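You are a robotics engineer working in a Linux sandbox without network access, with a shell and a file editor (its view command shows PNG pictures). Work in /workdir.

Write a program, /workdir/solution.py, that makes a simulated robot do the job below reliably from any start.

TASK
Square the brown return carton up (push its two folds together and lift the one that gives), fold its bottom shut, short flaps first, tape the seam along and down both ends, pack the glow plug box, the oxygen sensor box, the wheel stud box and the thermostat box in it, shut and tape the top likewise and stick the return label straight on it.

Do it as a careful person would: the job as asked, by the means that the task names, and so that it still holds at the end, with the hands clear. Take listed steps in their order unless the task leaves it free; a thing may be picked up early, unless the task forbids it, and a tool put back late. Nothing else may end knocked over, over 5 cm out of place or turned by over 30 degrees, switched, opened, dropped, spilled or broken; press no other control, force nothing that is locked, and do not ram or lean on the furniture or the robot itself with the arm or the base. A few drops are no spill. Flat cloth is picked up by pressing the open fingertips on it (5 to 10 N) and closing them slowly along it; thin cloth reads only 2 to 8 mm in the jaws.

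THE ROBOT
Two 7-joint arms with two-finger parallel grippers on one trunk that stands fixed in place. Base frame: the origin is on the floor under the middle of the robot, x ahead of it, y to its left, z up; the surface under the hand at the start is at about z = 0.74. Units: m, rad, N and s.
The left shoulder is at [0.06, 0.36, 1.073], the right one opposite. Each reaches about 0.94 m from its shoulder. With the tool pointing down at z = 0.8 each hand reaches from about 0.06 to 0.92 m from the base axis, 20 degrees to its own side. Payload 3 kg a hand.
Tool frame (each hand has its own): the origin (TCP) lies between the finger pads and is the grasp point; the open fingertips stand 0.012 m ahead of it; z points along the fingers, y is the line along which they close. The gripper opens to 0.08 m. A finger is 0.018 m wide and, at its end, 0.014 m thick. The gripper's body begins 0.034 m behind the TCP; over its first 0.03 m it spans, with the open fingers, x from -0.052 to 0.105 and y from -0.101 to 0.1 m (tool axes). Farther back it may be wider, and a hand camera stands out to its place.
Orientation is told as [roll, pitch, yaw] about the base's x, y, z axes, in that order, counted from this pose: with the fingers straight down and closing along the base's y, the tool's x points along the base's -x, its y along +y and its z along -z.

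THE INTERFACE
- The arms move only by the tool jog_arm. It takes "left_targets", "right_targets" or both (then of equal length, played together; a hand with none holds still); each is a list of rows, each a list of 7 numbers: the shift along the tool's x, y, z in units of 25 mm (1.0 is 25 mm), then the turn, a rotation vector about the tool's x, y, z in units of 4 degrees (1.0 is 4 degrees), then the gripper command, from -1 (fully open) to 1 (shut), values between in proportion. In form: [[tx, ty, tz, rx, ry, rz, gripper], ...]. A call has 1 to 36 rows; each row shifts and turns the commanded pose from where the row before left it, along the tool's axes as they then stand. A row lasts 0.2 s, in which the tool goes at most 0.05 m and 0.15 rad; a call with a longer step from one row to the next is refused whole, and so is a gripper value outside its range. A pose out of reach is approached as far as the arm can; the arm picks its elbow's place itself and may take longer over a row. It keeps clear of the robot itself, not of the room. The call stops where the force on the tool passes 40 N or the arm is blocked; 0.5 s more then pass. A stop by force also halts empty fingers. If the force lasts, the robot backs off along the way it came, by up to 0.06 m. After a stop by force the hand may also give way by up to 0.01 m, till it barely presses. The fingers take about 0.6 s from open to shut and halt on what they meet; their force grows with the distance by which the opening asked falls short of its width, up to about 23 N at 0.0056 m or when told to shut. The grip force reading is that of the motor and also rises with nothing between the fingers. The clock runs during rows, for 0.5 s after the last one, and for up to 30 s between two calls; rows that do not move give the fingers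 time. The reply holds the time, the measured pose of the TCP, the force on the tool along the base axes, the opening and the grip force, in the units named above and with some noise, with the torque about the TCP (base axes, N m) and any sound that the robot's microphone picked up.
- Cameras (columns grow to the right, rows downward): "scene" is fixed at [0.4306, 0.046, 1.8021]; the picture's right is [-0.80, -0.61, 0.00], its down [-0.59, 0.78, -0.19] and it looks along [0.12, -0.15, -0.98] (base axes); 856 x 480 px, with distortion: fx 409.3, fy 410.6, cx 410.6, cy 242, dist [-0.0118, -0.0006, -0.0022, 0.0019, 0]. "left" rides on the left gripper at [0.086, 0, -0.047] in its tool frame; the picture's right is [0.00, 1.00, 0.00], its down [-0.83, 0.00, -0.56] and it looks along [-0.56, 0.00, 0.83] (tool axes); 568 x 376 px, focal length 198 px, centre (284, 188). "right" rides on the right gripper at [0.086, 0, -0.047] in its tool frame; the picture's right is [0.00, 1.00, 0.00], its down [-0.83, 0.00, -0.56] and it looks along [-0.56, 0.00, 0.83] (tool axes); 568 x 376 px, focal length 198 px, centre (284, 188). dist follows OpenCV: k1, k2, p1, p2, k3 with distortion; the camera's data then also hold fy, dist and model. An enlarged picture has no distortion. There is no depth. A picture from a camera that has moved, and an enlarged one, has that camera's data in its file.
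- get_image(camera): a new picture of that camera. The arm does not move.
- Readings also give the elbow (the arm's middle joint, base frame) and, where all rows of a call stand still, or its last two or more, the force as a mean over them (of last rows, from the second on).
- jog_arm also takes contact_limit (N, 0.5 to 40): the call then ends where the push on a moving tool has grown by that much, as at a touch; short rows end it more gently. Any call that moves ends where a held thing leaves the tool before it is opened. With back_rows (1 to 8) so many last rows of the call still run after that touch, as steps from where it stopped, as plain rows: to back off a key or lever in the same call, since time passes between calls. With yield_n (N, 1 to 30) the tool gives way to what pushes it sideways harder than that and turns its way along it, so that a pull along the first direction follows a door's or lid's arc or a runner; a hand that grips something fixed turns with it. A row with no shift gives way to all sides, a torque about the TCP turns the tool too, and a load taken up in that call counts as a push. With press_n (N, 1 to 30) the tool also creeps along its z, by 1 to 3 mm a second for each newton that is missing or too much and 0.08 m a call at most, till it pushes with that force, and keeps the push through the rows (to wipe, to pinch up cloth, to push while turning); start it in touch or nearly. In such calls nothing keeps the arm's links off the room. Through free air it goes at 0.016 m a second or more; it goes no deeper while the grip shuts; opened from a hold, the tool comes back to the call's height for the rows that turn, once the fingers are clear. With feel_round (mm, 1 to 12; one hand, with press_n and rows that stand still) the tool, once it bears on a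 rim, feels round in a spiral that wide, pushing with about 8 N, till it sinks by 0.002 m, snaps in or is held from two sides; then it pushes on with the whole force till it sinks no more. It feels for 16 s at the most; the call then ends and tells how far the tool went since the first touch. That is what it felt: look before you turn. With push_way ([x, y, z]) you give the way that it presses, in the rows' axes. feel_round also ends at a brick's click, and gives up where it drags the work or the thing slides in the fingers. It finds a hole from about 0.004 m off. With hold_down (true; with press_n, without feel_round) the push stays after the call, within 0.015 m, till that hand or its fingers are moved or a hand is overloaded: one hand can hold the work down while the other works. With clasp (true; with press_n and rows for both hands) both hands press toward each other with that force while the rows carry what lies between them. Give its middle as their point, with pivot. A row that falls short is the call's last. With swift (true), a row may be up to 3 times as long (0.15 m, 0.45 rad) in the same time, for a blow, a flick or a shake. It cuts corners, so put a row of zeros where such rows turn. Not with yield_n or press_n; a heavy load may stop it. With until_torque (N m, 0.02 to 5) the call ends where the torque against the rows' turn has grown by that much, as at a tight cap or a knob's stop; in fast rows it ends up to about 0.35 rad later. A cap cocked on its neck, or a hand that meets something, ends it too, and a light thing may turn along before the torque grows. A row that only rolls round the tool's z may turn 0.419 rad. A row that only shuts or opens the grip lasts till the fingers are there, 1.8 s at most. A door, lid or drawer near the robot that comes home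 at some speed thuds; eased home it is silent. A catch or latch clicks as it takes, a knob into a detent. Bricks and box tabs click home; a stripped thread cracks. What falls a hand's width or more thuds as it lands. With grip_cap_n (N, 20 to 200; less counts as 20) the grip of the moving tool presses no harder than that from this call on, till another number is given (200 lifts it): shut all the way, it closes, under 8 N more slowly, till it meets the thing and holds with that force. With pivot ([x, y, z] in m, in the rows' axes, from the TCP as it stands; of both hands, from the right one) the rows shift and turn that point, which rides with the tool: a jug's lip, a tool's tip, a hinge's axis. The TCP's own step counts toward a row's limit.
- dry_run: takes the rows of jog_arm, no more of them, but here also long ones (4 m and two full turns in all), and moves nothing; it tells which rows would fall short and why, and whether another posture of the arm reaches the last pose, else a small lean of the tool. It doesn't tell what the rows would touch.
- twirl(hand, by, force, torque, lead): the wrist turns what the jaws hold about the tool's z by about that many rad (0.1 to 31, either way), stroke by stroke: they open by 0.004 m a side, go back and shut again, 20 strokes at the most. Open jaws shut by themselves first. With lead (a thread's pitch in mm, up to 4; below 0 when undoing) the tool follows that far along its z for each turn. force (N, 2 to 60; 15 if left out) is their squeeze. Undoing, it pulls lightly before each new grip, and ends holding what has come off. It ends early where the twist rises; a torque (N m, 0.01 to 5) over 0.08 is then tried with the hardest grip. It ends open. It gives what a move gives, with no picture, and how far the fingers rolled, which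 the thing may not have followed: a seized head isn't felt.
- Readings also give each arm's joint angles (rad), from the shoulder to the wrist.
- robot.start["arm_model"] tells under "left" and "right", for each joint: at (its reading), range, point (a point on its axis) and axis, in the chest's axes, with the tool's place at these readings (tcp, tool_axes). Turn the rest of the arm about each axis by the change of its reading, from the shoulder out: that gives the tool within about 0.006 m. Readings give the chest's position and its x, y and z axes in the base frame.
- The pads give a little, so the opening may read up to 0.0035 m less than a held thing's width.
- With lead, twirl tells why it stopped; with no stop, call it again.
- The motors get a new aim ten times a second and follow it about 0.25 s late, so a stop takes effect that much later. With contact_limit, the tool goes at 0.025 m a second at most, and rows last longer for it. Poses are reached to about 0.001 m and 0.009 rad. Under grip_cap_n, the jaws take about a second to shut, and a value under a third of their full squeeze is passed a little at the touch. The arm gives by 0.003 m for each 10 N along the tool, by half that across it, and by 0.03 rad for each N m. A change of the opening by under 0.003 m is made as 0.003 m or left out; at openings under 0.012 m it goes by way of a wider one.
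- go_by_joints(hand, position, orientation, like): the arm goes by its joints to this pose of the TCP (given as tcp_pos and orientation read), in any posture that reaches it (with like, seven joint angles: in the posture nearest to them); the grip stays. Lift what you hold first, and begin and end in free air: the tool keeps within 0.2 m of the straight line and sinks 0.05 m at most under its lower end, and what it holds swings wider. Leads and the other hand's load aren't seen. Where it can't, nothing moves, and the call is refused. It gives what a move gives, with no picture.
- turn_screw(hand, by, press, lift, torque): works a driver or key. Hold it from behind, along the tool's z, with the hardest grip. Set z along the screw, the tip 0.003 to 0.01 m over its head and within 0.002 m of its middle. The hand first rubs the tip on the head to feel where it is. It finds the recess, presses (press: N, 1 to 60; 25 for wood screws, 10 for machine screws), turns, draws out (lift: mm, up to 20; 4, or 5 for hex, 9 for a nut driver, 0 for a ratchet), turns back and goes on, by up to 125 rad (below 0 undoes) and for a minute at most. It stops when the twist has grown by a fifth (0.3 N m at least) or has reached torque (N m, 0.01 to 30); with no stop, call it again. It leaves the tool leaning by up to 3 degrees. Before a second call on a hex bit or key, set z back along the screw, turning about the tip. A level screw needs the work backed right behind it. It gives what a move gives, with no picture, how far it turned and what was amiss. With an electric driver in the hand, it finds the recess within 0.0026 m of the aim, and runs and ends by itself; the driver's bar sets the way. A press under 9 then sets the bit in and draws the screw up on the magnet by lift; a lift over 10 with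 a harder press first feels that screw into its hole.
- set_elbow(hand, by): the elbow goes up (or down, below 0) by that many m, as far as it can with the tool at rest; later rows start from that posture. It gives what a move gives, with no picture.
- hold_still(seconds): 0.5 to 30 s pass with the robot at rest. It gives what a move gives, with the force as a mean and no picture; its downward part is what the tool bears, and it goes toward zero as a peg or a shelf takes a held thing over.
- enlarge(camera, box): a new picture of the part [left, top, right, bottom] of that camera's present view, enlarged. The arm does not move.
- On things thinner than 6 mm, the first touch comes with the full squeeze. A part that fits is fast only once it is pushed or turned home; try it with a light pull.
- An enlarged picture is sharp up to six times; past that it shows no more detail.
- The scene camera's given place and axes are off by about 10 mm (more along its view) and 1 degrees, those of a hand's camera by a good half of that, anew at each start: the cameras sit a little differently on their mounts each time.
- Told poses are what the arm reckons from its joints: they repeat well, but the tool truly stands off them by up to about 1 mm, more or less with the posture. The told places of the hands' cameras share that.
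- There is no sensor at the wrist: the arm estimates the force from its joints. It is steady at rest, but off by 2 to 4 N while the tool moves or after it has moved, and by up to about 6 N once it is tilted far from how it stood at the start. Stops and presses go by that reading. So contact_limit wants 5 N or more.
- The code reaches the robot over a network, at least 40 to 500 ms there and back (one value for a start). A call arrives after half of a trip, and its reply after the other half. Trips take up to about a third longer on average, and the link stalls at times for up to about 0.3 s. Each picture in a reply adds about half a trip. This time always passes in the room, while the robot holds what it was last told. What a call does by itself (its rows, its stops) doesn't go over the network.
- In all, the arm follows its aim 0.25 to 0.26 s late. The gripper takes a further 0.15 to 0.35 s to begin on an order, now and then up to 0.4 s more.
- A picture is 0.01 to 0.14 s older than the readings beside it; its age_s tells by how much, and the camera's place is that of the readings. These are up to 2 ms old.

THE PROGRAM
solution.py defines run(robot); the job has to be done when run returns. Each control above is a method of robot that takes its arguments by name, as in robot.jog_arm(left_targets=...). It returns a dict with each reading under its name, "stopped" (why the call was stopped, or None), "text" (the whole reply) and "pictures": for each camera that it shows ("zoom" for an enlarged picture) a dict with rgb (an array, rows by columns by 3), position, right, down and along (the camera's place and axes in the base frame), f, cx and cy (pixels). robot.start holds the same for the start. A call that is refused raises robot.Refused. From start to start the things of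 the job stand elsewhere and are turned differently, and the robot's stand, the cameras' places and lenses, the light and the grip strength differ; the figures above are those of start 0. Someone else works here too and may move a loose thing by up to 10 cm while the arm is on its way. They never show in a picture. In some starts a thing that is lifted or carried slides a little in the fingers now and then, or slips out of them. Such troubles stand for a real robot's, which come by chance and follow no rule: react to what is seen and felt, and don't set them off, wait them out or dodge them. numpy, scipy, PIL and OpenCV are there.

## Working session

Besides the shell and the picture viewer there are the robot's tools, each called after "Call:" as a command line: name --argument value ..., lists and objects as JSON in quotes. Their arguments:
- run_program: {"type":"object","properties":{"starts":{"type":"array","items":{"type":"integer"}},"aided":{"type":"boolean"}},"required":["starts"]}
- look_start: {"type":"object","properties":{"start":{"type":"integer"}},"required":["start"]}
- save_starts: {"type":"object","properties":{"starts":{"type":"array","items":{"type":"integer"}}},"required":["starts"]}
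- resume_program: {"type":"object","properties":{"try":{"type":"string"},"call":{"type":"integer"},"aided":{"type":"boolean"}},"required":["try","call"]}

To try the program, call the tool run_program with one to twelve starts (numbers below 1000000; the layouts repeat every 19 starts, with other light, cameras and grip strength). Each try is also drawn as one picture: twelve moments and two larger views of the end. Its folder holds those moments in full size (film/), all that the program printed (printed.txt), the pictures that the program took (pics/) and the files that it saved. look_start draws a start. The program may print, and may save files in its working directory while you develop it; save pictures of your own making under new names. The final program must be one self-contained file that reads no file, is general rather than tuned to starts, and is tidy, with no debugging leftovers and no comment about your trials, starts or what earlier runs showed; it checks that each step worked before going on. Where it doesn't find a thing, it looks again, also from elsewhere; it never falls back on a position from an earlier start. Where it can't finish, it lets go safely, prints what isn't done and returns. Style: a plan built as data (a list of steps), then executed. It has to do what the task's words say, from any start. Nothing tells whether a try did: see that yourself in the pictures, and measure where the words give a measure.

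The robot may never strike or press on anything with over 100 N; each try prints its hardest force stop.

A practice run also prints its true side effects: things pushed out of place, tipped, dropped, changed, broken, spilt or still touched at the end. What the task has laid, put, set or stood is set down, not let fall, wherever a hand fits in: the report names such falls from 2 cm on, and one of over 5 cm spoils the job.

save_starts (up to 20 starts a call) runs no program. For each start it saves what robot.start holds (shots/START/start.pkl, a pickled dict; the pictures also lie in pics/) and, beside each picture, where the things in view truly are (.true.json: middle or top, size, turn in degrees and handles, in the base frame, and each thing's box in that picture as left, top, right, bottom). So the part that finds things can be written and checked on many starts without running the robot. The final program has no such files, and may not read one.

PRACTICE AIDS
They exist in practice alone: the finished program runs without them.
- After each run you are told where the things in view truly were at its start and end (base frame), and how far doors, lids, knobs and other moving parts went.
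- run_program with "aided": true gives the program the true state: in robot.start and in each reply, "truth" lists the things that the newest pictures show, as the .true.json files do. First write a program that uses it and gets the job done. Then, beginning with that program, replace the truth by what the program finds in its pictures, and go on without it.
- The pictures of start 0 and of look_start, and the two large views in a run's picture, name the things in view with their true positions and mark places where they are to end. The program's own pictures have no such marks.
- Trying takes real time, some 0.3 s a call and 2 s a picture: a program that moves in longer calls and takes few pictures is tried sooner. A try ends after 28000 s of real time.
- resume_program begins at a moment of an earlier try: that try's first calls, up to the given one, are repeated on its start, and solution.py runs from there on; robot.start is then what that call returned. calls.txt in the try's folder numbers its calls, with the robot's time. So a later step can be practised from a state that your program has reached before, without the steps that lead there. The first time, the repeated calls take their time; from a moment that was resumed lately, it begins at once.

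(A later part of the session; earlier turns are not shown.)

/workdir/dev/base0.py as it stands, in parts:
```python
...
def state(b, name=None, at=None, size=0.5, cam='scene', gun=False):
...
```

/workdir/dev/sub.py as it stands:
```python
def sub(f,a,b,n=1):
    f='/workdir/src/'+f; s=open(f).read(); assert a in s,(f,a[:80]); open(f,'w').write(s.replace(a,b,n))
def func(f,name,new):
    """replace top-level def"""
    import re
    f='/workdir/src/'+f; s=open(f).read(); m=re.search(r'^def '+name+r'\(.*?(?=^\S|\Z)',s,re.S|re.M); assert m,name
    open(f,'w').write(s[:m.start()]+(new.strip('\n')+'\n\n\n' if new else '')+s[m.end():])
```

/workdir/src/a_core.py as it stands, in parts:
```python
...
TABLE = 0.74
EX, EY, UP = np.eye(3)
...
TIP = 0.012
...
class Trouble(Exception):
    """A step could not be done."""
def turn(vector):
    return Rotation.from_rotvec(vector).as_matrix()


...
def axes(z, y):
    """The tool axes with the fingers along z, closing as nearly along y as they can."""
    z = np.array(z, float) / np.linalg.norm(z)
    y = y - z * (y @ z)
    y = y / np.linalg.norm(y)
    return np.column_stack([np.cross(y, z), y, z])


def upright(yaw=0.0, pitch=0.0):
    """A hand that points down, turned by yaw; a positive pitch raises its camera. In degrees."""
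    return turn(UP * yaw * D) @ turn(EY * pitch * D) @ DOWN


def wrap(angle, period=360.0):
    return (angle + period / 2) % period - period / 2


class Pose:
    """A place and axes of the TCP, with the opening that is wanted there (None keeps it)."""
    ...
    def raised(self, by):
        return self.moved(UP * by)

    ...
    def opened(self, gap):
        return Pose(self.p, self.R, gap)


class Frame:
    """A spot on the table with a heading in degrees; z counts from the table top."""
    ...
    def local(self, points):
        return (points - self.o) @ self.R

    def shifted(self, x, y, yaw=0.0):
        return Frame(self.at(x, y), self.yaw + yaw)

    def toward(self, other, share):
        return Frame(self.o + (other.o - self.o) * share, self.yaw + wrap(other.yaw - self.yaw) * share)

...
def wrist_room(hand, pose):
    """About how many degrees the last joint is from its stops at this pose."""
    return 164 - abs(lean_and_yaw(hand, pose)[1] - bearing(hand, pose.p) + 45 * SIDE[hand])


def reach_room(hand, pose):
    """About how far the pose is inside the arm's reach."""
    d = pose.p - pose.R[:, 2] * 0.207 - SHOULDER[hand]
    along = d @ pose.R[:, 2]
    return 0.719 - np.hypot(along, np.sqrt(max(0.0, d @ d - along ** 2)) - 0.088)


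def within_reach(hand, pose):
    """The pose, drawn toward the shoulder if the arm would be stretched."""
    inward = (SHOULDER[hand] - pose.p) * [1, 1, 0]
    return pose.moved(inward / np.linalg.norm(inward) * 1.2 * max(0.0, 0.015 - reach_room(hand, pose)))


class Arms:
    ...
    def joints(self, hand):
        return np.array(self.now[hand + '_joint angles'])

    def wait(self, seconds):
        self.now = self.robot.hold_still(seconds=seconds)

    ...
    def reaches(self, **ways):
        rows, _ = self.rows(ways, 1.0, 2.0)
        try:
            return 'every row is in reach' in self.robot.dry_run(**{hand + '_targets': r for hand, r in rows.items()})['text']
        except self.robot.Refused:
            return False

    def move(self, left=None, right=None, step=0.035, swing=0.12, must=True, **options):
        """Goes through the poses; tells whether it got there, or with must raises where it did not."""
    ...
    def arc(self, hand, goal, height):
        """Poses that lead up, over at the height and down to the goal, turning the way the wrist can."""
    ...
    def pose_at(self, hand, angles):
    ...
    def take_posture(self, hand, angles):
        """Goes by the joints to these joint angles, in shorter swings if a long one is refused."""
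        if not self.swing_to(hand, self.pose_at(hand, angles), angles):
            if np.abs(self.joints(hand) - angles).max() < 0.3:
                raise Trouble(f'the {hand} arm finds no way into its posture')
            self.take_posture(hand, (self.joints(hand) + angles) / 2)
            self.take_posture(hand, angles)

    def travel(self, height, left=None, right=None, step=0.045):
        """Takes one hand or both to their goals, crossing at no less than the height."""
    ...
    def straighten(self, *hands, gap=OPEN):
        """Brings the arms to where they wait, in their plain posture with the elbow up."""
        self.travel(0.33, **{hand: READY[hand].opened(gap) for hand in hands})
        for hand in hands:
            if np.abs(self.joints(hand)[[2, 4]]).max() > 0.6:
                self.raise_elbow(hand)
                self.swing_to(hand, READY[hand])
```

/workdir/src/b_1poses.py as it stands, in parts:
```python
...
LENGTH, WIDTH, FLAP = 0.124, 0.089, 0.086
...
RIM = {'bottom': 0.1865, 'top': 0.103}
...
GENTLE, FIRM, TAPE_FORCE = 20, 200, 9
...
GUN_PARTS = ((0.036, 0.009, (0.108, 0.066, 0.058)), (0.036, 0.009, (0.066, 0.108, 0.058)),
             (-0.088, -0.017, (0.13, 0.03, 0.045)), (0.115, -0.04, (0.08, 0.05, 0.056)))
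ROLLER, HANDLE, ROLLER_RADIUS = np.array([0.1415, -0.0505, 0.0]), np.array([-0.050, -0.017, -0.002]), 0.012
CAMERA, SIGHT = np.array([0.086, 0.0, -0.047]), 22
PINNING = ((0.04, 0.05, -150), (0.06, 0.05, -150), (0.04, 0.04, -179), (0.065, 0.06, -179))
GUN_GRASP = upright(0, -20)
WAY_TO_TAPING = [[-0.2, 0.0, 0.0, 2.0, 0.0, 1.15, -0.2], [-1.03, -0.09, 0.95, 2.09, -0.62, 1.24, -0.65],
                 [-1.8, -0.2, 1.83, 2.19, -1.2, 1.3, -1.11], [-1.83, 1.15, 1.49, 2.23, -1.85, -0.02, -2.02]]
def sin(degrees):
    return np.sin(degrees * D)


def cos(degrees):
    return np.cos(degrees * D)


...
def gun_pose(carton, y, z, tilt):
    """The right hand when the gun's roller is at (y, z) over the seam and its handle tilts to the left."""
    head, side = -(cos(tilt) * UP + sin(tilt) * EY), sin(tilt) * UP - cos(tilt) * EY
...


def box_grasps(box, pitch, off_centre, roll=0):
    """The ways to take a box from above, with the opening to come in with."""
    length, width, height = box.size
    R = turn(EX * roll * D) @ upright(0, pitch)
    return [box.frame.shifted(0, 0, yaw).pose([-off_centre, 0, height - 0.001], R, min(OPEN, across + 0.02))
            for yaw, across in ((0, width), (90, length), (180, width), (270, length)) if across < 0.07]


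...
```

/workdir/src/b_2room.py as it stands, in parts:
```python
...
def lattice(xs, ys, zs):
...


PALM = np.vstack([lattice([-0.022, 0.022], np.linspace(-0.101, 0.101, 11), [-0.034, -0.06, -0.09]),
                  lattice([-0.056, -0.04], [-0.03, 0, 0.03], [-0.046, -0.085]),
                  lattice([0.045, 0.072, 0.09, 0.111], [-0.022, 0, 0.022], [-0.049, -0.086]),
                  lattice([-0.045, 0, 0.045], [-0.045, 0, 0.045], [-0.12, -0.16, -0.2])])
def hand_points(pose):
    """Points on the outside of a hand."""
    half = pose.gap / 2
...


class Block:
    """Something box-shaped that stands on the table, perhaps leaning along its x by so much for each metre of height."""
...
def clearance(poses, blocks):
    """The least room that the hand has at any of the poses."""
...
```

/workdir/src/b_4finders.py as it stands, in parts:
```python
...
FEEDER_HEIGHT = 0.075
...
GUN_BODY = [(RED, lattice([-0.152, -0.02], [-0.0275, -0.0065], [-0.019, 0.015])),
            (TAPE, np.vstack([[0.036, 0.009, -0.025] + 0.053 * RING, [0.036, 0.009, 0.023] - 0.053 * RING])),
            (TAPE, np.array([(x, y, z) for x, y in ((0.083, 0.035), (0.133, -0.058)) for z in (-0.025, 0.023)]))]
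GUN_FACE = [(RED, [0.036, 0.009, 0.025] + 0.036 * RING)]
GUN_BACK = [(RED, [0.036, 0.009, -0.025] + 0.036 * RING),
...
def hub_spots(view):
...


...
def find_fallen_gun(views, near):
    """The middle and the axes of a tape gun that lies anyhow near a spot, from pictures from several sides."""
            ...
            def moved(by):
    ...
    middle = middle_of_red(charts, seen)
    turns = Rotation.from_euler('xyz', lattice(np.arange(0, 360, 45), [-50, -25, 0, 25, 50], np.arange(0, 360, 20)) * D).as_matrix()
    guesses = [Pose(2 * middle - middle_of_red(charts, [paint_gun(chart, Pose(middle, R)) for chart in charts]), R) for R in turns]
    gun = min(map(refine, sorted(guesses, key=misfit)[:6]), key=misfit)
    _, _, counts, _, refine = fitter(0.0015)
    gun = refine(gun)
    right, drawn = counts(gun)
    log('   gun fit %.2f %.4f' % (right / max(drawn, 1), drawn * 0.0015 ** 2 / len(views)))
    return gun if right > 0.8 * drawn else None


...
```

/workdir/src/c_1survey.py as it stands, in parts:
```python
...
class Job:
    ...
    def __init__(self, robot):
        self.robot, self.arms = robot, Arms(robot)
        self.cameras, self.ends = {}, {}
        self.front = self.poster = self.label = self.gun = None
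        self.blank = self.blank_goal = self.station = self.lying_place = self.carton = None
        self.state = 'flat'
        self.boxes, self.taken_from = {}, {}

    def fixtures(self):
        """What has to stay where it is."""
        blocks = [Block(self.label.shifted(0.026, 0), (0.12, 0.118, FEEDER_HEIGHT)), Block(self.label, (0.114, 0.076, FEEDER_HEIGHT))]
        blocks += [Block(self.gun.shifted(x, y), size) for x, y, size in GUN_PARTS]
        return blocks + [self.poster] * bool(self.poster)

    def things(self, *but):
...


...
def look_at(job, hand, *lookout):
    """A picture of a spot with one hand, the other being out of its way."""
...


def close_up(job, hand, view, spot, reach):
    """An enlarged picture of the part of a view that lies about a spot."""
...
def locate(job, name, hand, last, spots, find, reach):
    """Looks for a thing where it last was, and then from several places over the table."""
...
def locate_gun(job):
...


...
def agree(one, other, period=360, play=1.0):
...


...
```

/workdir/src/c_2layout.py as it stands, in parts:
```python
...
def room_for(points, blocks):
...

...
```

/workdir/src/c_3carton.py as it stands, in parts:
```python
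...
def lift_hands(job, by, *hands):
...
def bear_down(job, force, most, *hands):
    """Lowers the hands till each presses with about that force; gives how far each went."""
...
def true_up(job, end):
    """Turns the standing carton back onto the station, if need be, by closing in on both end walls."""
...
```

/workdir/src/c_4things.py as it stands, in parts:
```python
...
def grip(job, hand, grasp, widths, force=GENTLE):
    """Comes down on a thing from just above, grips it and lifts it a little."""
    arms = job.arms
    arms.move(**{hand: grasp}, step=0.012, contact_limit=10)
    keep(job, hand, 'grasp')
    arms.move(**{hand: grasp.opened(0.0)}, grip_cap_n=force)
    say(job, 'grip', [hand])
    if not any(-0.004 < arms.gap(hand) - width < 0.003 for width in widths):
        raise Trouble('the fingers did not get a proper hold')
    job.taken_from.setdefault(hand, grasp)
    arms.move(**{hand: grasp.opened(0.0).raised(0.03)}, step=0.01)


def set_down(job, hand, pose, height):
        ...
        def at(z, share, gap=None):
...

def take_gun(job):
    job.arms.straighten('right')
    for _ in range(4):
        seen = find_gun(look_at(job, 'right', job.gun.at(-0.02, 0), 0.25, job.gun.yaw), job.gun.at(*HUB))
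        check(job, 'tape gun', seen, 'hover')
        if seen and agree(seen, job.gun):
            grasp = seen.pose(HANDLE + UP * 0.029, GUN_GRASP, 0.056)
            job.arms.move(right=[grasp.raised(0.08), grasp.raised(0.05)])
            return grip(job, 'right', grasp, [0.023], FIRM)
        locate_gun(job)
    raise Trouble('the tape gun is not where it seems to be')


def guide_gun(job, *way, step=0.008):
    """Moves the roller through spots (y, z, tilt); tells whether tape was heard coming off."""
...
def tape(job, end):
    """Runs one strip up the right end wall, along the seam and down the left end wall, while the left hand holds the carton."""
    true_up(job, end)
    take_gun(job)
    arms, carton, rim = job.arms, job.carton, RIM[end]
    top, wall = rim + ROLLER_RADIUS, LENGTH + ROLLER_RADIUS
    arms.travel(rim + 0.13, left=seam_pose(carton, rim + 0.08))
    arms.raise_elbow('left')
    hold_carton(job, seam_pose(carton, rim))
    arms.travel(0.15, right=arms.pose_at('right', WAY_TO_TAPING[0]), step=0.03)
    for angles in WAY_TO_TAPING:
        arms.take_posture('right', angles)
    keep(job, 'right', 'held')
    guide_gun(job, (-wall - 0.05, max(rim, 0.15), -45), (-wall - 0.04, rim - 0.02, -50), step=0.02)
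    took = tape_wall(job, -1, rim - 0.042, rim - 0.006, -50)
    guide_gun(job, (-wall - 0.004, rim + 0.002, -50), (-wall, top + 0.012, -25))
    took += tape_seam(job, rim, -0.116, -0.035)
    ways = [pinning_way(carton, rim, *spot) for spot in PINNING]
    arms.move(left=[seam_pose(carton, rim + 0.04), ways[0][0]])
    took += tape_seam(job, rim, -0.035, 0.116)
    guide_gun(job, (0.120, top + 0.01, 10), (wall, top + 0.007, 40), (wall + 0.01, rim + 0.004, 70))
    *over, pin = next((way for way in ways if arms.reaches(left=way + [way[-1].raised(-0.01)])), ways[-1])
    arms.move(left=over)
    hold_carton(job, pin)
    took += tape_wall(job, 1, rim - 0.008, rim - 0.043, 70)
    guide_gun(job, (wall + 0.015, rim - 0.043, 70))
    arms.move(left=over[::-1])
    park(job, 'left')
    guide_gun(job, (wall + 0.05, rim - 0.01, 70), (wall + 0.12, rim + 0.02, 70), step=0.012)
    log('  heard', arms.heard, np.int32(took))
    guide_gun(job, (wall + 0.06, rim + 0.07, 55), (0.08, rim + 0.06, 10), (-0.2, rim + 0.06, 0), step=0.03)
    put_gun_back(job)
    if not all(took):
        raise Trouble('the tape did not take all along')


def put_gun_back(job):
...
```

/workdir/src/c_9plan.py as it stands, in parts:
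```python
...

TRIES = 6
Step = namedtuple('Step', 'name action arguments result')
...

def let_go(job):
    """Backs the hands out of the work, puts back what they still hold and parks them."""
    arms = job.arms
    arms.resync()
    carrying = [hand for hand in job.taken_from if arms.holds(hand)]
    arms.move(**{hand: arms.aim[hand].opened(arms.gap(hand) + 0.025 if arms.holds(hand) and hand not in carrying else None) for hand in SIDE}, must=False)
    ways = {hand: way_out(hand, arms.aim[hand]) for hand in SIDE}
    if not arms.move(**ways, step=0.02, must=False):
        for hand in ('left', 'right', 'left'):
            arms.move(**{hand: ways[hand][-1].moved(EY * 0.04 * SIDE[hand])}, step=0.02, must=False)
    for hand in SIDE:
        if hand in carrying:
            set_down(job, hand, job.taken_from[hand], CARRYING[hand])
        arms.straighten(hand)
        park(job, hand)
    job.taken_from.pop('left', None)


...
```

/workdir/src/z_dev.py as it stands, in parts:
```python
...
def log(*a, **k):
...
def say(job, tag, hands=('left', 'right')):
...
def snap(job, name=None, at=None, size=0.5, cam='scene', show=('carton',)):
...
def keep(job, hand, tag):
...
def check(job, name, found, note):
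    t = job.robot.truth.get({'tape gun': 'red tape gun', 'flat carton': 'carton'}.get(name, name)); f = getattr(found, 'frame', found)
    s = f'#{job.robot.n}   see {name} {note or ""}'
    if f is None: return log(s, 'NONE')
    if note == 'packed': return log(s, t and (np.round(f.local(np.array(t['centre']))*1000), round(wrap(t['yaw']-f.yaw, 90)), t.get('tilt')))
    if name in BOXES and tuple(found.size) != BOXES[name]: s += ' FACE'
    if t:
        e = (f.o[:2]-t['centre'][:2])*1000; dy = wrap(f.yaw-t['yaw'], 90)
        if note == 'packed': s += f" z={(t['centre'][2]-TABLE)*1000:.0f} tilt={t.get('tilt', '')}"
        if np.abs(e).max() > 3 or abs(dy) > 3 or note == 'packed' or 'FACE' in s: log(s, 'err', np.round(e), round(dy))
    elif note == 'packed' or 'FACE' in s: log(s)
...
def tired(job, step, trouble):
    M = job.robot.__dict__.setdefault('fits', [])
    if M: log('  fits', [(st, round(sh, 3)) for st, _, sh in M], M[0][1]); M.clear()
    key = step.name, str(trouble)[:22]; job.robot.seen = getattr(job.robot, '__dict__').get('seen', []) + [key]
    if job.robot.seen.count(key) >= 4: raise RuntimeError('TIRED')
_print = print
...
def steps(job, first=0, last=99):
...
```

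```bash
cd /workdir; python3 - <<'E'
exec(open('/workdir/dev/sub.py').read())
sub('b_4finders.py',"right > 0.8 * drawn","right > 0.72 * drawn")
sub('b_1poses.py',"""def box_grasps(""",'''def gun_grasp(gun):
    """The hold for work on a gun that lies hub up; the hand leans so that the handle's end bears on its camera."""
    return gun.pose(HANDLE + UP * GUN_MIDDLE, GUN_GRASP, 0.056)


def end_grasps(gun):
    """The ways to take a gun, given by its middle and axes, by the very end of its handle."""
    across = gun.R[:, 1]
    return [Pose(gun.p + gun.R @ HANDLE_END, axes(across * across[2] - UP, side * across) @ turn(EY * pitch * D), 0.046)
            for pitch in (0, 20, -20, 40, -40) for side in (1, -1)]


def laying_pose(gun, yaw, angle):
    """The hand at the handle's end while the gun, its roller on the table, sinks to this angle on the way to lying there."""
    length, height = ROLLER[0] + ROLLER_RADIUS - HANDLE_END[0], HANDLE_END[2] + GUN_MIDDLE
    x = HANDLE_END[0] + length * (1 - cos(angle)) + height * sin(angle) + 0.04 * angle / 90
    return gun.pose([x, HANDLE_END[1], length * sin(angle) + height * cos(angle)], turn(EY * -0.4 * angle * D) @ upright(yaw))


def box_grasps(''')
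sub('b_1poses.py',"CAMERA, SIGHT =","HANDLE_END, GUN_MIDDLE = np.array([-0.138, -0.017, -0.002]), 0.029\nCAMERA, SIGHT =")
sub('c_1survey.py','''    def fixtures(self):
        """What has to stay where it is."""
        blocks = [Block(self.label.shifted(0.026, 0), (0.12, 0.118, FEEDER_HEIGHT)), Block(self.label, (0.114, 0.076, FEEDER_HEIGHT))]
        blocks += [Block(self.gun.shifted(x, y), size) for x, y, size in GUN_PARTS]
''','''    def fixtures(self):
        """What has to stay where it is."""
        blocks = [Block(self.label.shifted(0.026, 0), (0.12, 0.118, FEEDER_HEIGHT)), Block(self.label, (0.114, 0.076, FEEDER_HEIGHT))]
        blocks += [Block(self.gun.shifted(x, y), size) for x, y, size in GUN_PARTS if 'right' not in self.taken_from]
''')
sub('c_1survey.py',"self.boxes, self.taken_from = {}, {}","self.boxes, self.taken_from, self.taped = {}, {}, set()")
func('c_4things.py','take_gun','''
def turn_elbow_out(job):
    """Brings the right arm into the one posture from which it reaches all of the tape's way."""
    arms = job.arms
    if np.abs(arms.joints('right') - WAY_TO_TAPING[-1])[:5].max() > 0.75:
        log('   posture', np.round(arms.joints('right'), 1))
        arms.travel(0.2, right=arms.pose_at('right', WAY_TO_TAPING[0]), step=0.03)
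        for angles in WAY_TO_TAPING:
            arms.take_posture('right', angles)


def take_gun(job):
    job.arms.straighten('right')
    turn_elbow_out(job)
    for _ in range(4):
        view = look_at(job, 'right', job.gun.at(-0.02, 0), 0.27, job.gun.yaw, 0)
        for seen in (find_gun(view, spot) for spot in hub_spots(view)):
            check(job, 'tape gun', seen, 'hover')
            if seen and agree(seen, job.gun, play=5):
                job.arms.move(right=[gun_grasp(seen).raised(0.09), gun_grasp(seen).raised(0.05)])
                return grip(job, 'right', gun_grasp(seen), [0.023], FIRM)
        locate_gun(job)
    raise Trouble('the tape gun is not where it seems to be')
''')
sub('c_4things.py',"job.taken_from.setdefault(hand, grasp)","job.taken_from[hand] = grasp if hand == 'left' else gun_grasp(job.gun)")
sub('c_4things.py','''    arms.travel(0.15, right=arms.pose_at('right', WAY_TO_TAPING[0]), step=0.03)
    for angles in WAY_TO_TAPING:
        arms.take_posture('right', angles)
    keep(job, 'right', 'held')
    guide_gun(job, (-wall - 0.05, max(rim, 0.15), -45), (-wall - 0.04, rim - 0.02, -50), step=0.02)
''','''    arms.travel(0.085, right=gun_pose(carton, -wall - 0.09, 0.08, -50), step=0.03)
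    say(job, 'beside', ['right'])
    turn_elbow_out(job)
    keep(job, 'right', 'held')
    guide_gun(job, (-wall - 0.04, rim - 0.03, -50), step=0.02)
''')
sub('c_4things.py','''    true_up(job, end)
    take_gun(job)
''','''    if job.state in job.taped:
        return
    true_up(job, end)
    take_gun(job)
''')
sub('c_4things.py','''    guide_gun(job, (wall + 0.06, rim + 0.07, 55), (0.08, rim + 0.06, 10), (-0.2, rim + 0.06, 0), step=0.03)
    put_gun_back(job)
''','''    if all(took):
        job.taped.add(end + ' taped')
    guide_gun(job, (wall + 0.06, rim + 0.07, 55), (0.08, rim + 0.06, 10), (-0.2, rim + 0.06, 0), step=0.03)
    set_down(job, 'right', gun_grasp(job.gun), 0.2)
    arms.straighten('right')
''')
func('c_4things.py','put_gun_back','''
def obstacles(job):
    return job.things() + [Block(job.carton, (2 * WIDTH + 0.02, 2 * LENGTH + 0.02, RIM[job.state.split()[0]] + 0.06))]


def suits(job, pose):
    """Whether the right hand can take this pose."""
    return (wrist_room('right', pose) > 15 and reach_room('right', pose) > 0.015 and clearance([pose, pose.raised(0.06)], obstacles(job)) > 0.005
            and hand_points(pose)[:, 2].min() > TABLE)


def locate_fallen_gun(job):
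    def find(_, spot):
        views = [close_up(job, 'right', look_at(job, 'right', spot, 0.42, *side), spot, 0.22) for side in ((0, 15), (60, -10), (-50, -10))]
        return find_fallen_gun(views, spot)
    return locate(job, 'tape gun', 'right', job.gun.toward(job.carton, 0.3).o, red_spots, find, 0.4)


def clear_height(job, goal, load, least):
    """The least height at which the right hand and its load, as points in its frame, get to the goal past everything."""
    def room(height):
        way = job.arms.arc('right', goal, height)[1:-1]
        return room_for(np.vstack([np.vstack([PALM, load]) @ pose.R.T + pose.p for pose in way]), obstacles(job))
    return next((height for height in least + np.arange(0, 0.26, 0.05) if room(height) > 0.01), least + 0.26)


def carry_gun_home(job, gun):
    home = gun_grasp(job.gun)
    job.arms.travel(0.36, right=gun_grasp(gun).raised(0.05))
    grip(job, 'right', gun_grasp(gun), [0.023], FIRM)
    set_down(job, 'right', home, clear_height(job, home, (GUN_POINTS - HANDLE) @ GUN_GRASP, 0.07))


def turn_gun_over(job, gun, grasp):
    """Lifts the gun by its handle's end till it hangs, takes it to its place and lets it sink there with the hub up."""
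    arms, yaw = job.arms, 180 * (grasp.R[:, 1] @ gun.R[:, 1] < 0)
    places = [job.gun.shifted(0, y, by) for by in (0, -20, 20, -40, 40, -60, 60) for y in (0, -0.06)]
    place = next((place for place in places if suits(job, laying_pose(place, yaw, 0).opened(0.046))), None)
    if place is None:
        raise Trouble('there is no room to turn the tape gun over')
    arms.travel(0.36, right=grasp.moved(grasp.R[:, 2] * -0.05))
    grip(job, 'right', grasp, [0.023])
    foot, hanging = gun.p + gun.R @ [ROLLER[0], HANDLE_END[1], 0], axes(-UP, grasp.R[:, 1])
    rise = Rotation.align_vectors([UP], [grasp.p - foot])[0].as_rotvec()
    way = [within_reach('right', Pose(foot + turn(rise * share) @ (grasp.p - foot), hanging)) for share in (0.25, 0.5, 0.75, 1)]
    arms.move(right=way + [within_reach('right', way[-1].raised(0.025))], step=0.02)
    say(job, 'hangs', ['right']); snap(job, show=('gun',))
    way = [within_reach('right', laying_pose(place, yaw, angle)) for angle in range(90, -1, -10)]
    height = clear_height(job, way[0], lattice([-0.06, 0.06], [-0.07, 0.07], [0.1, 0.2, 0.29]), 0.325)
    arms.travel(height, right=within_reach('right', way[0].raised(0.025)), step=0.02)
    snap(job, show=('gun',))
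    arms.move(right=way, step=0.015)
    say(job, 'laid', ['right'])
    arms.move(right=way[-1].opened(0.046))
    lift_hands(job, 0.1, 'right')


def nudge_gun(job, gun):
    """Presses the fingertips on the roll and draws it aside: a gun that stands on edge tips over, a hemmed-in one comes free."""
    face = gun.R[:, 2]
    ways = [-face * [1, 1, 0], face * [1, 1, 0]] if abs(face[2]) < 0.3 else [turn(UP * yaw * D) @ EX for yaw in range(0, 360, 30)]

    def merit(way):
        there = gun.p + 0.1 * way
        return (min(room_for(GUN_POINTS @ gun.R.T + there, obstacles(job)), 0.0 if len(ways) == 2 else 0.12) - 0.01 * way @ face
                - max(0, job.front + 0.06 - there[0]) - max(0, job.ends['right'] + 0.06 - there[1]) - 0.05 * np.linalg.norm(there - job.gun.o))

    way = 0.1 * max(ways, key=merit)
    top = gun.p + gun.R @ [0.036, 0.009, 0] + UP * (0.053 * np.hypot(*face[:2]) + 0.028 * abs(face[2]) + 0.012)
    leans = [turn(np.cross(UP, way) * 10 * lean * D) @ upright(yaw) for lean in (0, 20, 35) for yaw in (0, 45, -45, 90, -90, 135)]
    pose = next((pose for pose in (Pose(top - R[:, 2] * TIP, R, 0.0) for R in leans) if suits(job, pose)), None)
    if pose is None:
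        raise Trouble('the hand does not get at the tape gun')
    job.arms.travel(0.36, right=pose.raised(0.02))
    job.arms.move(right=pose, step=0.008)
    bear_down(job, 10, 0.03, 'right')
    job.arms.move(right=within_reach('right', job.arms.aim['right'].moved(way)), step=0.008)
    say(job, 'nudged', ['right'])
    lift_hands(job, 0.05, 'right')


def fetch_gun(job):
    """Finds the tape gun after it has slipped, and lays it back in its place."""
    for _ in range(7):
        job.taken_from['right'] = gun_grasp(job.gun)
        gun = locate_fallen_gun(job)
        lying = Frame(gun.p, np.arctan2(gun.R[1, 0], gun.R[0, 0]) / D) if gun.R[2, 2] > cos(10) and gun.p[2] < TABLE + 0.04 else None
        grasps = [grasp for grasp in end_grasps(gun) if abs(gun.R[2, 1]) < sin(35) and suits(job, grasp)]
        if lying and np.linalg.norm(lying.o - job.gun.o) < 0.025 and abs(wrap(lying.yaw - job.gun.yaw)) < 15:
            del job.taken_from['right']
            return
        if lying and suits(job, gun_grasp(lying)):
            carry_gun_home(job, lying)
        elif grasps:
            turn_gun_over(job, gun, grasps[0])
        else:
            nudge_gun(job, gun)
        job.arms.straighten('right')
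    raise Trouble('the tape gun is not back in its place')
''')
sub('b_4finders.py',"GUN_FACE =","GUN_POINTS = np.vstack([corners for _, corners in GUN_BODY] + [ROLLER])\nGUN_FACE =")
sub('c_9plan.py',"""        let_go(job)
    if not step.result:""","""        let_go(job)
    if 'right' in job.taken_from:
        fetch_gun(job)
    if not step.result:""")
sub('c_9plan.py',"TRIES = 6","TRIES = 10")
sub('z_dev.py',"""    if f is None: return log(s, 'NONE')
""","""    if f is None: return log(s, 'NONE')
    if isinstance(f, Pose): return log(s, 'from home', np.int32(job.gun.local(f.p)*1000), 'yaw %.0f tilt %.0f' % (np.arctan2(f.R[1, 0], f.R[0, 0])/D, np.arccos(f.R[2, 2])/D), t and ('err', np.int32((f.p-t['centre'])*1000).tolist(), t['tilt']))
""")
sub('z_dev.py',"seen.count(key) >= 4","seen.count(key) >= 4 and 'left the tool' not in str(trouble)")
E
cd src; cat > t5.py <<'E'
def script(job):
    steps(job, 0, 3)
    arms = job.arms; rng = np.random.default_rng(int(abs(job.robot.start['pictures']['scene']['position'][0])*1e6))
    carton = job.carton = job.station; wall = LENGTH + ROLLER_RADIUS; job.state = 'bottom folded'
    for k in range(3):
        log('== round', k)
        take_gun(job)
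        arms.travel(0.085, right=gun_pose(carton, -wall - 0.09, 0.08, -50), step=0.03)
        log('beside', np.round(arms.joints('right'), 1), [arms.reaches(right=[gun_pose(carton, *s) for s in ((-wall - 0.04, rim - 0.03, -50), (-wall, rim - 0.042, -50), (-wall, rim + 0.024, -25), (-0.116, rim + 0.01, 10), (0.116, rim + 0.01, 10), (wall, rim+0.02, 40), (wall, rim-0.043, 70), (wall+0.12, rim+0.02, 70))]) for rim in RIM.values()])
        spot = [(-0.226, 0.08, -50), (-0.176, 0.156, -50), (-0.2, 0.2, 0), (-0.25, 0.12, 30)][rng.integers(4)]
        arms.move(right=gun_pose(carton, *spot), must=False); log('drop', spot)
        arms.move(right=arms.aim['right'].opened(0.05)); arms.wait(1)
        for n in range(4):
            try: let_go(job); fetch_gun(job); break
            except Trouble as e:
                log('TROUBLE', e); snap(job, show=('gun',))
                if 'nowhere' in str(e) or n == 3: return
E
./B t5.py
```

```text
(no output)
```

Call:
run_program --starts '[158,141,145,146,154]' --aided true

```text
start 158: the program ran to its end; ended at 563 s after 466 calls; force stops 0; side effects: none; picture: runs/098_start158/film.png
truly, at the start (base frame, m): brown return carton middle [0.404, -0.193, 0.742], turned -86.0 degrees; glow plug box middle [0.305, 0.076, 0.754], turned 74.0 degrees; brown return carton inside top [0.36, -0.196, 0.828], turned -86.0 degrees; oxygen sensor box middle [0.425, 0.05, 0.762], turned -93.0 degrees; wheel stud box middle [0.359, 0.182, 0.76], turned -179.0 degrees; thermostat box middle [0.408, 0.255, 0.765], turned 1.0 degrees; return label middle [0.555, 0.095, 0.815], turned -90.0 degrees; label feeder middle [0.581, 0.095, 0.777], turned -90.0 degrees; brown return carton back top flap middle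 [0.508, -0.357, 0.752], turned to 0.0 degrees (shut 90.0, open 0.0); brown return carton back wall middle [0.415, -0.363, 0.752], turned to 178.0 degrees (shut 90.0, open 0.0); brown return carton front top flap middle [0.498, -0.187, 0.742], turned to 0.0 degrees (shut 90.0, open 0.0); brown return carton left top flap middle [0.492, -0.152, 0.749], turned to 0.0 degrees (shut 90.0, open 0.0); leaflet middle [0.829, -0.25, 0.873], turned -90.0 degrees; brown return carton left wall middle [0.402, -0.158, 0.749], turned to 2.0 degrees (shut 90.0, open 0.0); brown return carton back bottom flap middle [0.321, -0.368, 0.752], turned to 0.0 degrees (shut 90.0, open 0.0); water pump box middle [0.86, 0.27, 0.805], turned -85.0 degrees
truly, at the end (base frame, m): brown return carton middle [0.385, -0.124, 0.771], turned -79.0 degrees; glow plug box middle [0.305, 0.076, 0.754], turned 74.0 degrees; brown return carton inside top [0.342, -0.143, 0.856], turned -79.0 degrees; oxygen sensor box middle [0.425, 0.051, 0.762], turned -93.0 degrees; wheel stud box middle [0.359, 0.182, 0.76], turned -179.0 degrees; thermostat box middle [0.408, 0.255, 0.765], turned 1.0 degrees; return label middle [0.555, 0.095, 0.815], turned -90.0 degrees; red tape gun middle [0.468, -0.584, 0.769], turned 6.0 degrees; brown return carton back bottom flap middle [0.325, -0.308, 0.759], turned to -0.5 degrees (shut 90.0, open 0.0); brown return carton back wall middle [0.418, -0.291, 0.761], turned to 178.0 degrees (shut 90.0, open 0.0); brown return carton back top flap middle [0.51, -0.273, 0.762], turned to 0.2 degrees (shut 90.0, open 0.0)
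truly, parts that move: brown return carton back top flap turns from 90 (shut) to 0 (open) degrees: 0 at the start, 0 to 0.2 on the way, 0.2 at the end; brown return carton back wall turns from 90 (shut) to 0 (open) degrees: 178 at the start, 178 to 178 on the way, 178 at the end; brown return carton front top flap turns from 90 (shut) to 0 (open) degrees: 0 at the start, 0 to 0 on the way, 0 at the end; brown return carton left top flap turns from 90 (shut) to 0 (open) degrees: 0 at the start, 0 to 0 on the way, 0 at the end; brown return carton left wall turns from 90 (shut) to 0 (open) degrees: 2 at the start, 2 to 2 on the way, 2 at the end; brown return carton back bottom flap turns from 90 (shut) to 0 (open) degrees: 0 at the start, -0.5 to 0 on the way, -0.5 at the end; brown return carton right wall turns from 90 (shut) to 0 (open) degrees: 2 at the start, 2 to 2 on the way, 2 at the end; brown return carton right bottom flap turns from 90 (shut) to 0 (open) degrees: -0 at the start, -0 to 0.8 on the way, 0.8 at the end

start 141: the program ran to its end; ended at 155 s after 127 calls; force stops 0; side effects: pr gun on the floor; picture: runs/098_start141/film.png
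truly, at the start (base frame, m): glow plug box middle [0.603, 0.112, 0.754], turned -115.0 degrees; brown return carton inside top [0.698, -0.164, 0.828], turned -93.0 degrees; oxygen sensor box middle [0.635, 0.235, 0.762], turned -16.0 degrees; wheel stud box middle [0.738, 0.109, 0.76], turned 43.0 degrees; thermostat box middle [0.726, 0.011, 0.765], turned -116.0 degrees; return label middle [0.874, 0.045, 0.815], turned -105.0 degrees; brown return carton back bottom flap middle [0.64, -0.331, 0.752], turned to 0.0 degrees (shut 90.0, open 0.0); brown return carton front bottom flap middle [0.649, -0.161, 0.742], turned to 0.0 degrees (shut 90.0, open 0.0); brown return carton left bottom flap middle [0.654, -0.126, 0.749], turned to 0.0 degrees (shut 90.0, open 0.0); brown return carton back wall middle [0.734, -0.336, 0.752], turned to 178.0 degrees (shut 90.0, open 0.0); brown return carton left wall middle [0.744, -0.131, 0.749], turned to 2.0 degrees (shut 90.0, open 0.0)
truly, at the end (base frame, m): glow plug box middle [0.603, 0.112, 0.754], turned -115.0 degrees; brown return carton inside top [0.698, -0.163, 0.828], turned -93.0 degrees; oxygen sensor box middle [0.635, 0.235, 0.762], turned -16.0 degrees; wheel stud box middle [0.738, 0.109, 0.76], turned 43.0 degrees; thermostat box middle [0.726, 0.011, 0.765], turned -116.0 degrees; return label middle [0.874, 0.045, 0.815], turned -105.0 degrees
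truly, parts that move: brown return carton back bottom flap turns from 90 (shut) to 0 (open) degrees: 0 at the start, 0 to 0.4 on the way, 0.4 at the end; brown return carton front bottom flap turns from 90 (shut) to 0 (open) degrees: 0 at the start, 0 to 0.3 on the way, 0.2 at the end; brown return carton left bottom flap turns from 90 (shut) to 0 (open) degrees: 0 at the start, -0.1 to 0 on the way, 0 at the end; brown return carton back wall turns from 90 (shut) to 0 (open) degrees: 178 at the start, 178 to 178 on the way, 178 at the end; brown return carton left wall turns from 90 (shut) to 0 (open) degrees: 2 at the start, 2 to 2 on the way, 2 at the end; brown return carton back top flap turns from 90 (shut) to 0 (open) degrees: 0 at the start, -0.3 to 0 on the way, -0.3 at the end; brown return carton front top flap turns from 90 (shut) to 0 (open) degrees: 0 at the start, 0 to 0.1 on the way, 0 at the end; brown return carton right wall turns from 90 (shut) to 0 (open) degrees: 2 at the start, 2 to 2 on the way, 2 at the end

start 145: the program ran to its end; ended at 73 s after 66 calls; force stops 0; side effects: none; picture: runs/098_start145/film.png
truly, at the start (base frame, m): brown return carton middle [0.596, -0.26, 0.742], turned -98.0 degrees; glow plug box middle [0.579, 0.056, 0.754], turned -21.0 degrees; brown return carton inside top [0.552, -0.253, 0.828], turned -98.0 degrees; oxygen sensor box middle [0.533, 0.187, 0.762], turned 28.0 degrees; wheel stud box middle [0.679, -0.04, 0.76], turned 98.0 degrees; thermostat box middle [0.667, 0.234, 0.765], turned -20.0 degrees; return label middle [0.792, 0.004, 0.815], turned -116.0 degrees; brown return carton back bottom flap middle [0.479, -0.414, 0.752], turned to 0.0 degrees (shut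 90.0, open 0.0); brown return carton back wall middle [0.571, -0.428, 0.752], turned to 178.0 degrees (shut 90.0, open 0.0); brown return carton front bottom flap middle [0.503, -0.246, 0.742], turned to 0.0 degrees (shut 90.0, open 0.0); brown return carton left bottom flap middle [0.512, -0.212, 0.749], turned to 0.0 degrees (shut 90.0, open 0.0); brown return carton left wall middle [0.601, -0.225, 0.749], turned to 2.0 degrees (shut 90.0, open 0.0); brown return carton back top flap middle [0.664, -0.442, 0.752], turned to 0.0 degrees (shut 90.0, open 0.0); brown return carton front top flap middle [0.689, -0.274, 0.742], turned to 0.0 degrees (shut 90.0, open 0.0); brown return carton left top flap middle [0.69, -0.238, 0.749], turned to 0.0 degrees (shut 90.0, open 0.0)
truly, at the end (base frame, m): brown return carton middle [0.596, -0.26, 0.742], turned -98.0 degrees; glow plug box middle [0.579, 0.056, 0.754], turned -21.0 degrees; brown return carton inside top [0.552, -0.253, 0.828], turned -98.0 degrees; oxygen sensor box middle [0.533, 0.187, 0.762], turned 28.0 degrees; wheel stud box middle [0.679, -0.04, 0.76], turned 98.0 degrees; thermostat box middle [0.667, 0.234, 0.765], turned -20.0 degrees; return label middle [0.792, 0.004, 0.815], turned -116.0 degrees; red tape gun middle [0.733, -0.606, 0.769], turned 45.0 degrees; brown return carton right top flap middle [0.655, -0.476, 0.745], turned to -0.0 degrees (shut 90.0, open 0.0); brown return carton back top flap middle [0.664, -0.442, 0.752], turned to 0.0 degrees (shut 90.0, open 0.0); brown return carton right wall middle [0.566, -0.463, 0.745], turned to 2.0 degrees (shut 90.0, open 0.0); brown return carton back wall middle [0.571, -0.428, 0.752], turned to 178.0 degrees (shut 90.0, open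 0.0); brown return carton back bottom flap middle [0.479, -0.414, 0.752], turned to 0.0 degrees (shut 90.0, open 0.0); parcel tape roll middle [1.05, -0.6, 0.764], turned -90.0 degrees; brown return carton front top flap middle [0.689, -0.274, 0.742], turned to 0.0 degrees (shut 90.0, open 0.0); brown return carton left top flap middle [0.69, -0.238, 0.749], turned to 0.0 degrees (shut 90.0, open 0.0)
truly, parts that move: brown return carton back bottom flap turns from 90 (shut) to 0 (open) degrees: 0 at the start, 0 to 0 on the way, 0 at the end; brown return carton back wall turns from 90 (shut) to 0 (open) degrees: 178 at the start, 178 to 178 on the way, 178 at the end; brown return carton front bottom flap turns from 90 (shut) to 0 (open) degrees: 0 at the start, 0 to 0 on the way, 0 at the end; brown return carton left bottom flap turns from 90 (shut) to 0 (open) degrees: 0 at the start, 0 to 0 on the way, 0 at the end; brown return carton left wall turns from 90 (shut) to 0 (open) degrees: 2 at the start, 2 to 2 on the way, 2 at the end; brown return carton back top flap turns from 90 (shut) to 0 (open) degrees: 0 at the start, 0 to 0 on the way, 0 at the end; brown return carton front top flap turns from 90 (shut) to 0 (open) degrees: 0 at the start, 0 to 0 on the way, 0 at the end; brown return carton left top flap turns from 90 (shut) to 0 (open) degrees: 0 at the start, 0 to 0 on the way, 0 at the end

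start 146: the program ran to its end; ended at 363 s after 288 calls; force stops 0; side effects: none; picture: runs/098_start146/film.png
truly, at the start (base frame, m): glow plug box middle [0.691, 0.306, 0.754], turned -58.0 degrees; brown return carton inside top [0.66, -0.141, 0.828], turned -113.0 degrees; oxygen sensor box middle [0.644, 0.052, 0.762], turned 179.0 degrees; wheel stud box middle [0.585, 0.16, 0.76], turned -109.0 degrees; thermostat box middle [0.715, 0.186, 0.765], turned -84.0 degrees; return label middle [0.851, 0.106, 0.815], turned -86.0 degrees; brown return carton back wall middle [0.637, -0.315, 0.752], turned to 178.0 degrees (shut 90.0, open 0.0); brown return carton back bottom flap middle [0.55, -0.279, 0.752], turned to 0.0 degrees (shut 90.0, open 0.0); brown return carton right bottom flap middle [0.54, -0.313, 0.745], turned to -0.0 degrees (shut 90.0, open 0.0); brown return carton back top flap middle [0.723, -0.351, 0.752], turned to 0.0 degrees (shut 90.0, open 0.0); brown return carton front bottom flap middle [0.615, -0.122, 0.742], turned to 0.0 degrees (shut 90.0, open 0.0); brown return carton left wall middle [0.715, -0.125, 0.749], turned to 2.0 degrees (shut 90.0, open 0.0); brown return carton left bottom flap middle [0.632, -0.091, 0.749], turned to 0.0 degrees (shut 90.0, open 0.0); brown return carton front top flap middle [0.788, -0.194, 0.742], turned to 0.0 degrees (shut 90.0, open 0.0); brown return carton left top flap middle [0.798, -0.16, 0.749], turned to 0.0 degrees (shut 90.0, open 0.0); red tape gun middle [0.698, -0.565, 0.769], turned -17.0 degrees
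truly, at the end (base frame, m): glow plug box middle [0.691, 0.306, 0.754], turned -58.0 degrees; brown return carton inside top [0.659, -0.143, 0.833], turned -113.0 degrees; oxygen sensor box middle [0.644, 0.052, 0.762], turned 179.0 degrees; wheel stud box middle [0.585, 0.16, 0.76], turned -109.0 degrees; thermostat box middle [0.715, 0.186, 0.765], turned -84.0 degrees; return label middle [0.851, 0.106, 0.815], turned -86.0 degrees; red tape gun middle [0.604, -0.368, 0.797], turned 117.0 degrees; brown return carton back bottom flap middle [0.55, -0.278, 0.75], turned to 0.2 degrees (shut 90.0, open 0.0); brown return carton back wall middle [0.636, -0.315, 0.75], turned to 178.0 degrees (shut 90.0, open 0.0); brown return carton back top flap middle [0.723, -0.351, 0.75], turned to 0.3 degrees (shut 90.0, open 0.0); brown return carton front bottom flap middle [0.615, -0.121, 0.746], turned to 0.4 degrees (shut 90.0, open 0.0); brown return carton left bottom flap middle [0.632, -0.091, 0.755], turned to -1.0 degrees (shut 90.0, open 0.0)
truly, parts that move: brown return carton back wall turns from 90 (shut) to 0 (open) degrees: 178 at the start, 178 to 178 on the way, 178 at the end; brown return carton back bottom flap turns from 90 (shut) to 0 (open) degrees: 0 at the start, 0 to 0.2 on the way, 0.2 at the end; brown return carton right bottom flap turns from 90 (shut) to 0 (open) degrees: -0 at the start, -0 to 0.2 on the way, 0.2 at the end; brown return carton back top flap turns from 90 (shut) to 0 (open) degrees: 0 at the start, 0 to 0.4 on the way, 0.3 at the end; brown return carton front bottom flap turns from 90 (shut) to 0 (open) degrees: 0 at the start, 0 to 0.4 on the way, 0.4 at the end; brown return carton left wall turns from 90 (shut) to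 0 (open) degrees: 2 at the start, 2 to 2 on the way, 2 at the end; brown return carton left bottom flap turns from 90 (shut) to 0 (open) degrees: 0 at the start, -1 to 0 on the way, -1 at the end; brown return carton front top flap turns from 90 (shut) to 0 (open) degrees: 0 at the start, 0 to 0.2 on the way, 0 at the end

start 154: the program ran to its end; ended at 467 s after 359 calls; force stops 0; side effects: none; picture: runs/098_start154/film.png
truly, at the start (base frame, m): brown return carton middle [0.501, -0.104, 0.742], turned -84.0 degrees; glow plug box middle [0.536, 0.109, 0.754], turned -47.0 degrees; brown return carton inside top [0.456, -0.109, 0.828], turned -84.0 degrees; oxygen sensor box middle [0.714, 0.286, 0.762], turned 155.0 degrees; wheel stud box middle [0.445, 0.316, 0.76], turned 45.0 degrees; thermostat box middle [0.596, 0.247, 0.765], turned -112.0 degrees; return label middle [0.69, 0.112, 0.815], turned -97.0 degrees; brown return carton back top flap middle [0.612, -0.263, 0.752], turned to 0.0 degrees (shut 90.0, open 0.0); brown return carton back wall middle [0.519, -0.273, 0.752], turned to 178.0 degrees (shut 90.0, open 0.0); brown return carton front top flap middle [0.594, -0.094, 0.742], turned to 0.0 degrees (shut 90.0, open 0.0); brown return carton left top flap middle [0.586, -0.06, 0.749], turned to 0.0 degrees (shut 90.0, open 0.0); brown return carton left wall middle [0.497, -0.069, 0.749], turned to 2.0 degrees (shut 90.0, open 0.0); label feeder middle [0.716, 0.109, 0.777], turned -97.0 degrees; brown return carton back bottom flap middle [0.426, -0.283, 0.752], turned to 0.0 degrees (shut 90.0, open 0.0); brown return carton front bottom flap middle [0.407, -0.115, 0.742], turned to 0.0 degrees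 (shut 90.0, open 0.0); brown return carton left bottom flap middle [0.407, -0.079, 0.749], turned to 0.0 degrees (shut 90.0, open 0.0)
truly, at the end (base frame, m): glow plug box middle [0.534, 0.129, 0.754], turned -38.0 degrees; brown return carton inside top [0.443, -0.048, 0.828], turned -84.0 degrees; oxygen sensor box middle [0.714, 0.286, 0.762], turned 155.0 degrees; wheel stud box middle [0.445, 0.316, 0.76], turned 45.0 degrees; thermostat box middle [0.596, 0.247, 0.765], turned -112.0 degrees; return label middle [0.69, 0.112, 0.815], turned -97.0 degrees; parcel tape roll middle [1.0, -0.5, 0.764], turned -90.0 degrees; red tape gun middle [0.815, -0.448, 0.769], turned 116.0 degrees; leaflet middle [0.926, -0.116, 0.873], turned -96.0 degrees; brown return carton back top flap middle [0.598, -0.203, 0.752], turned to 0.0 degrees (shut 90.0, open 0.0)
truly, parts that move: brown return carton back top flap turns from 90 (shut) to 0 (open) degrees: 0 at the start, 0 to 0 on the way, 0 at the end; brown return carton back wall turns from 90 (shut) to 0 (open) degrees: 178 at the start, 178 to 178 on the way, 178 at the end; brown return carton front top flap turns from 90 (shut) to 0 (open) degrees: 0 at the start, 0 to 0 on the way, 0 at the end; brown return carton left top flap turns from 90 (shut) to 0 (open) degrees: 0 at the start, 0 to 0 on the way, 0 at the end; brown return carton left wall turns from 90 (shut) to 0 (open) degrees: 2 at the start, 2 to 2 on the way, 2 at the end; brown return carton back bottom flap turns from 90 (shut) to 0 (open) degrees: 0 at the start, 0 to 0 on the way, 0 at the end; brown return carton front bottom flap turns from 90 (shut) to 0 (open) degrees: 0 at the start, 0 to 0 on the way, 0 at the end; brown return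 carton left bottom flap turns from 90 (shut) to 0 (open) degrees: 0 at the start, 0 to 0 on the way, 0 at the end
```

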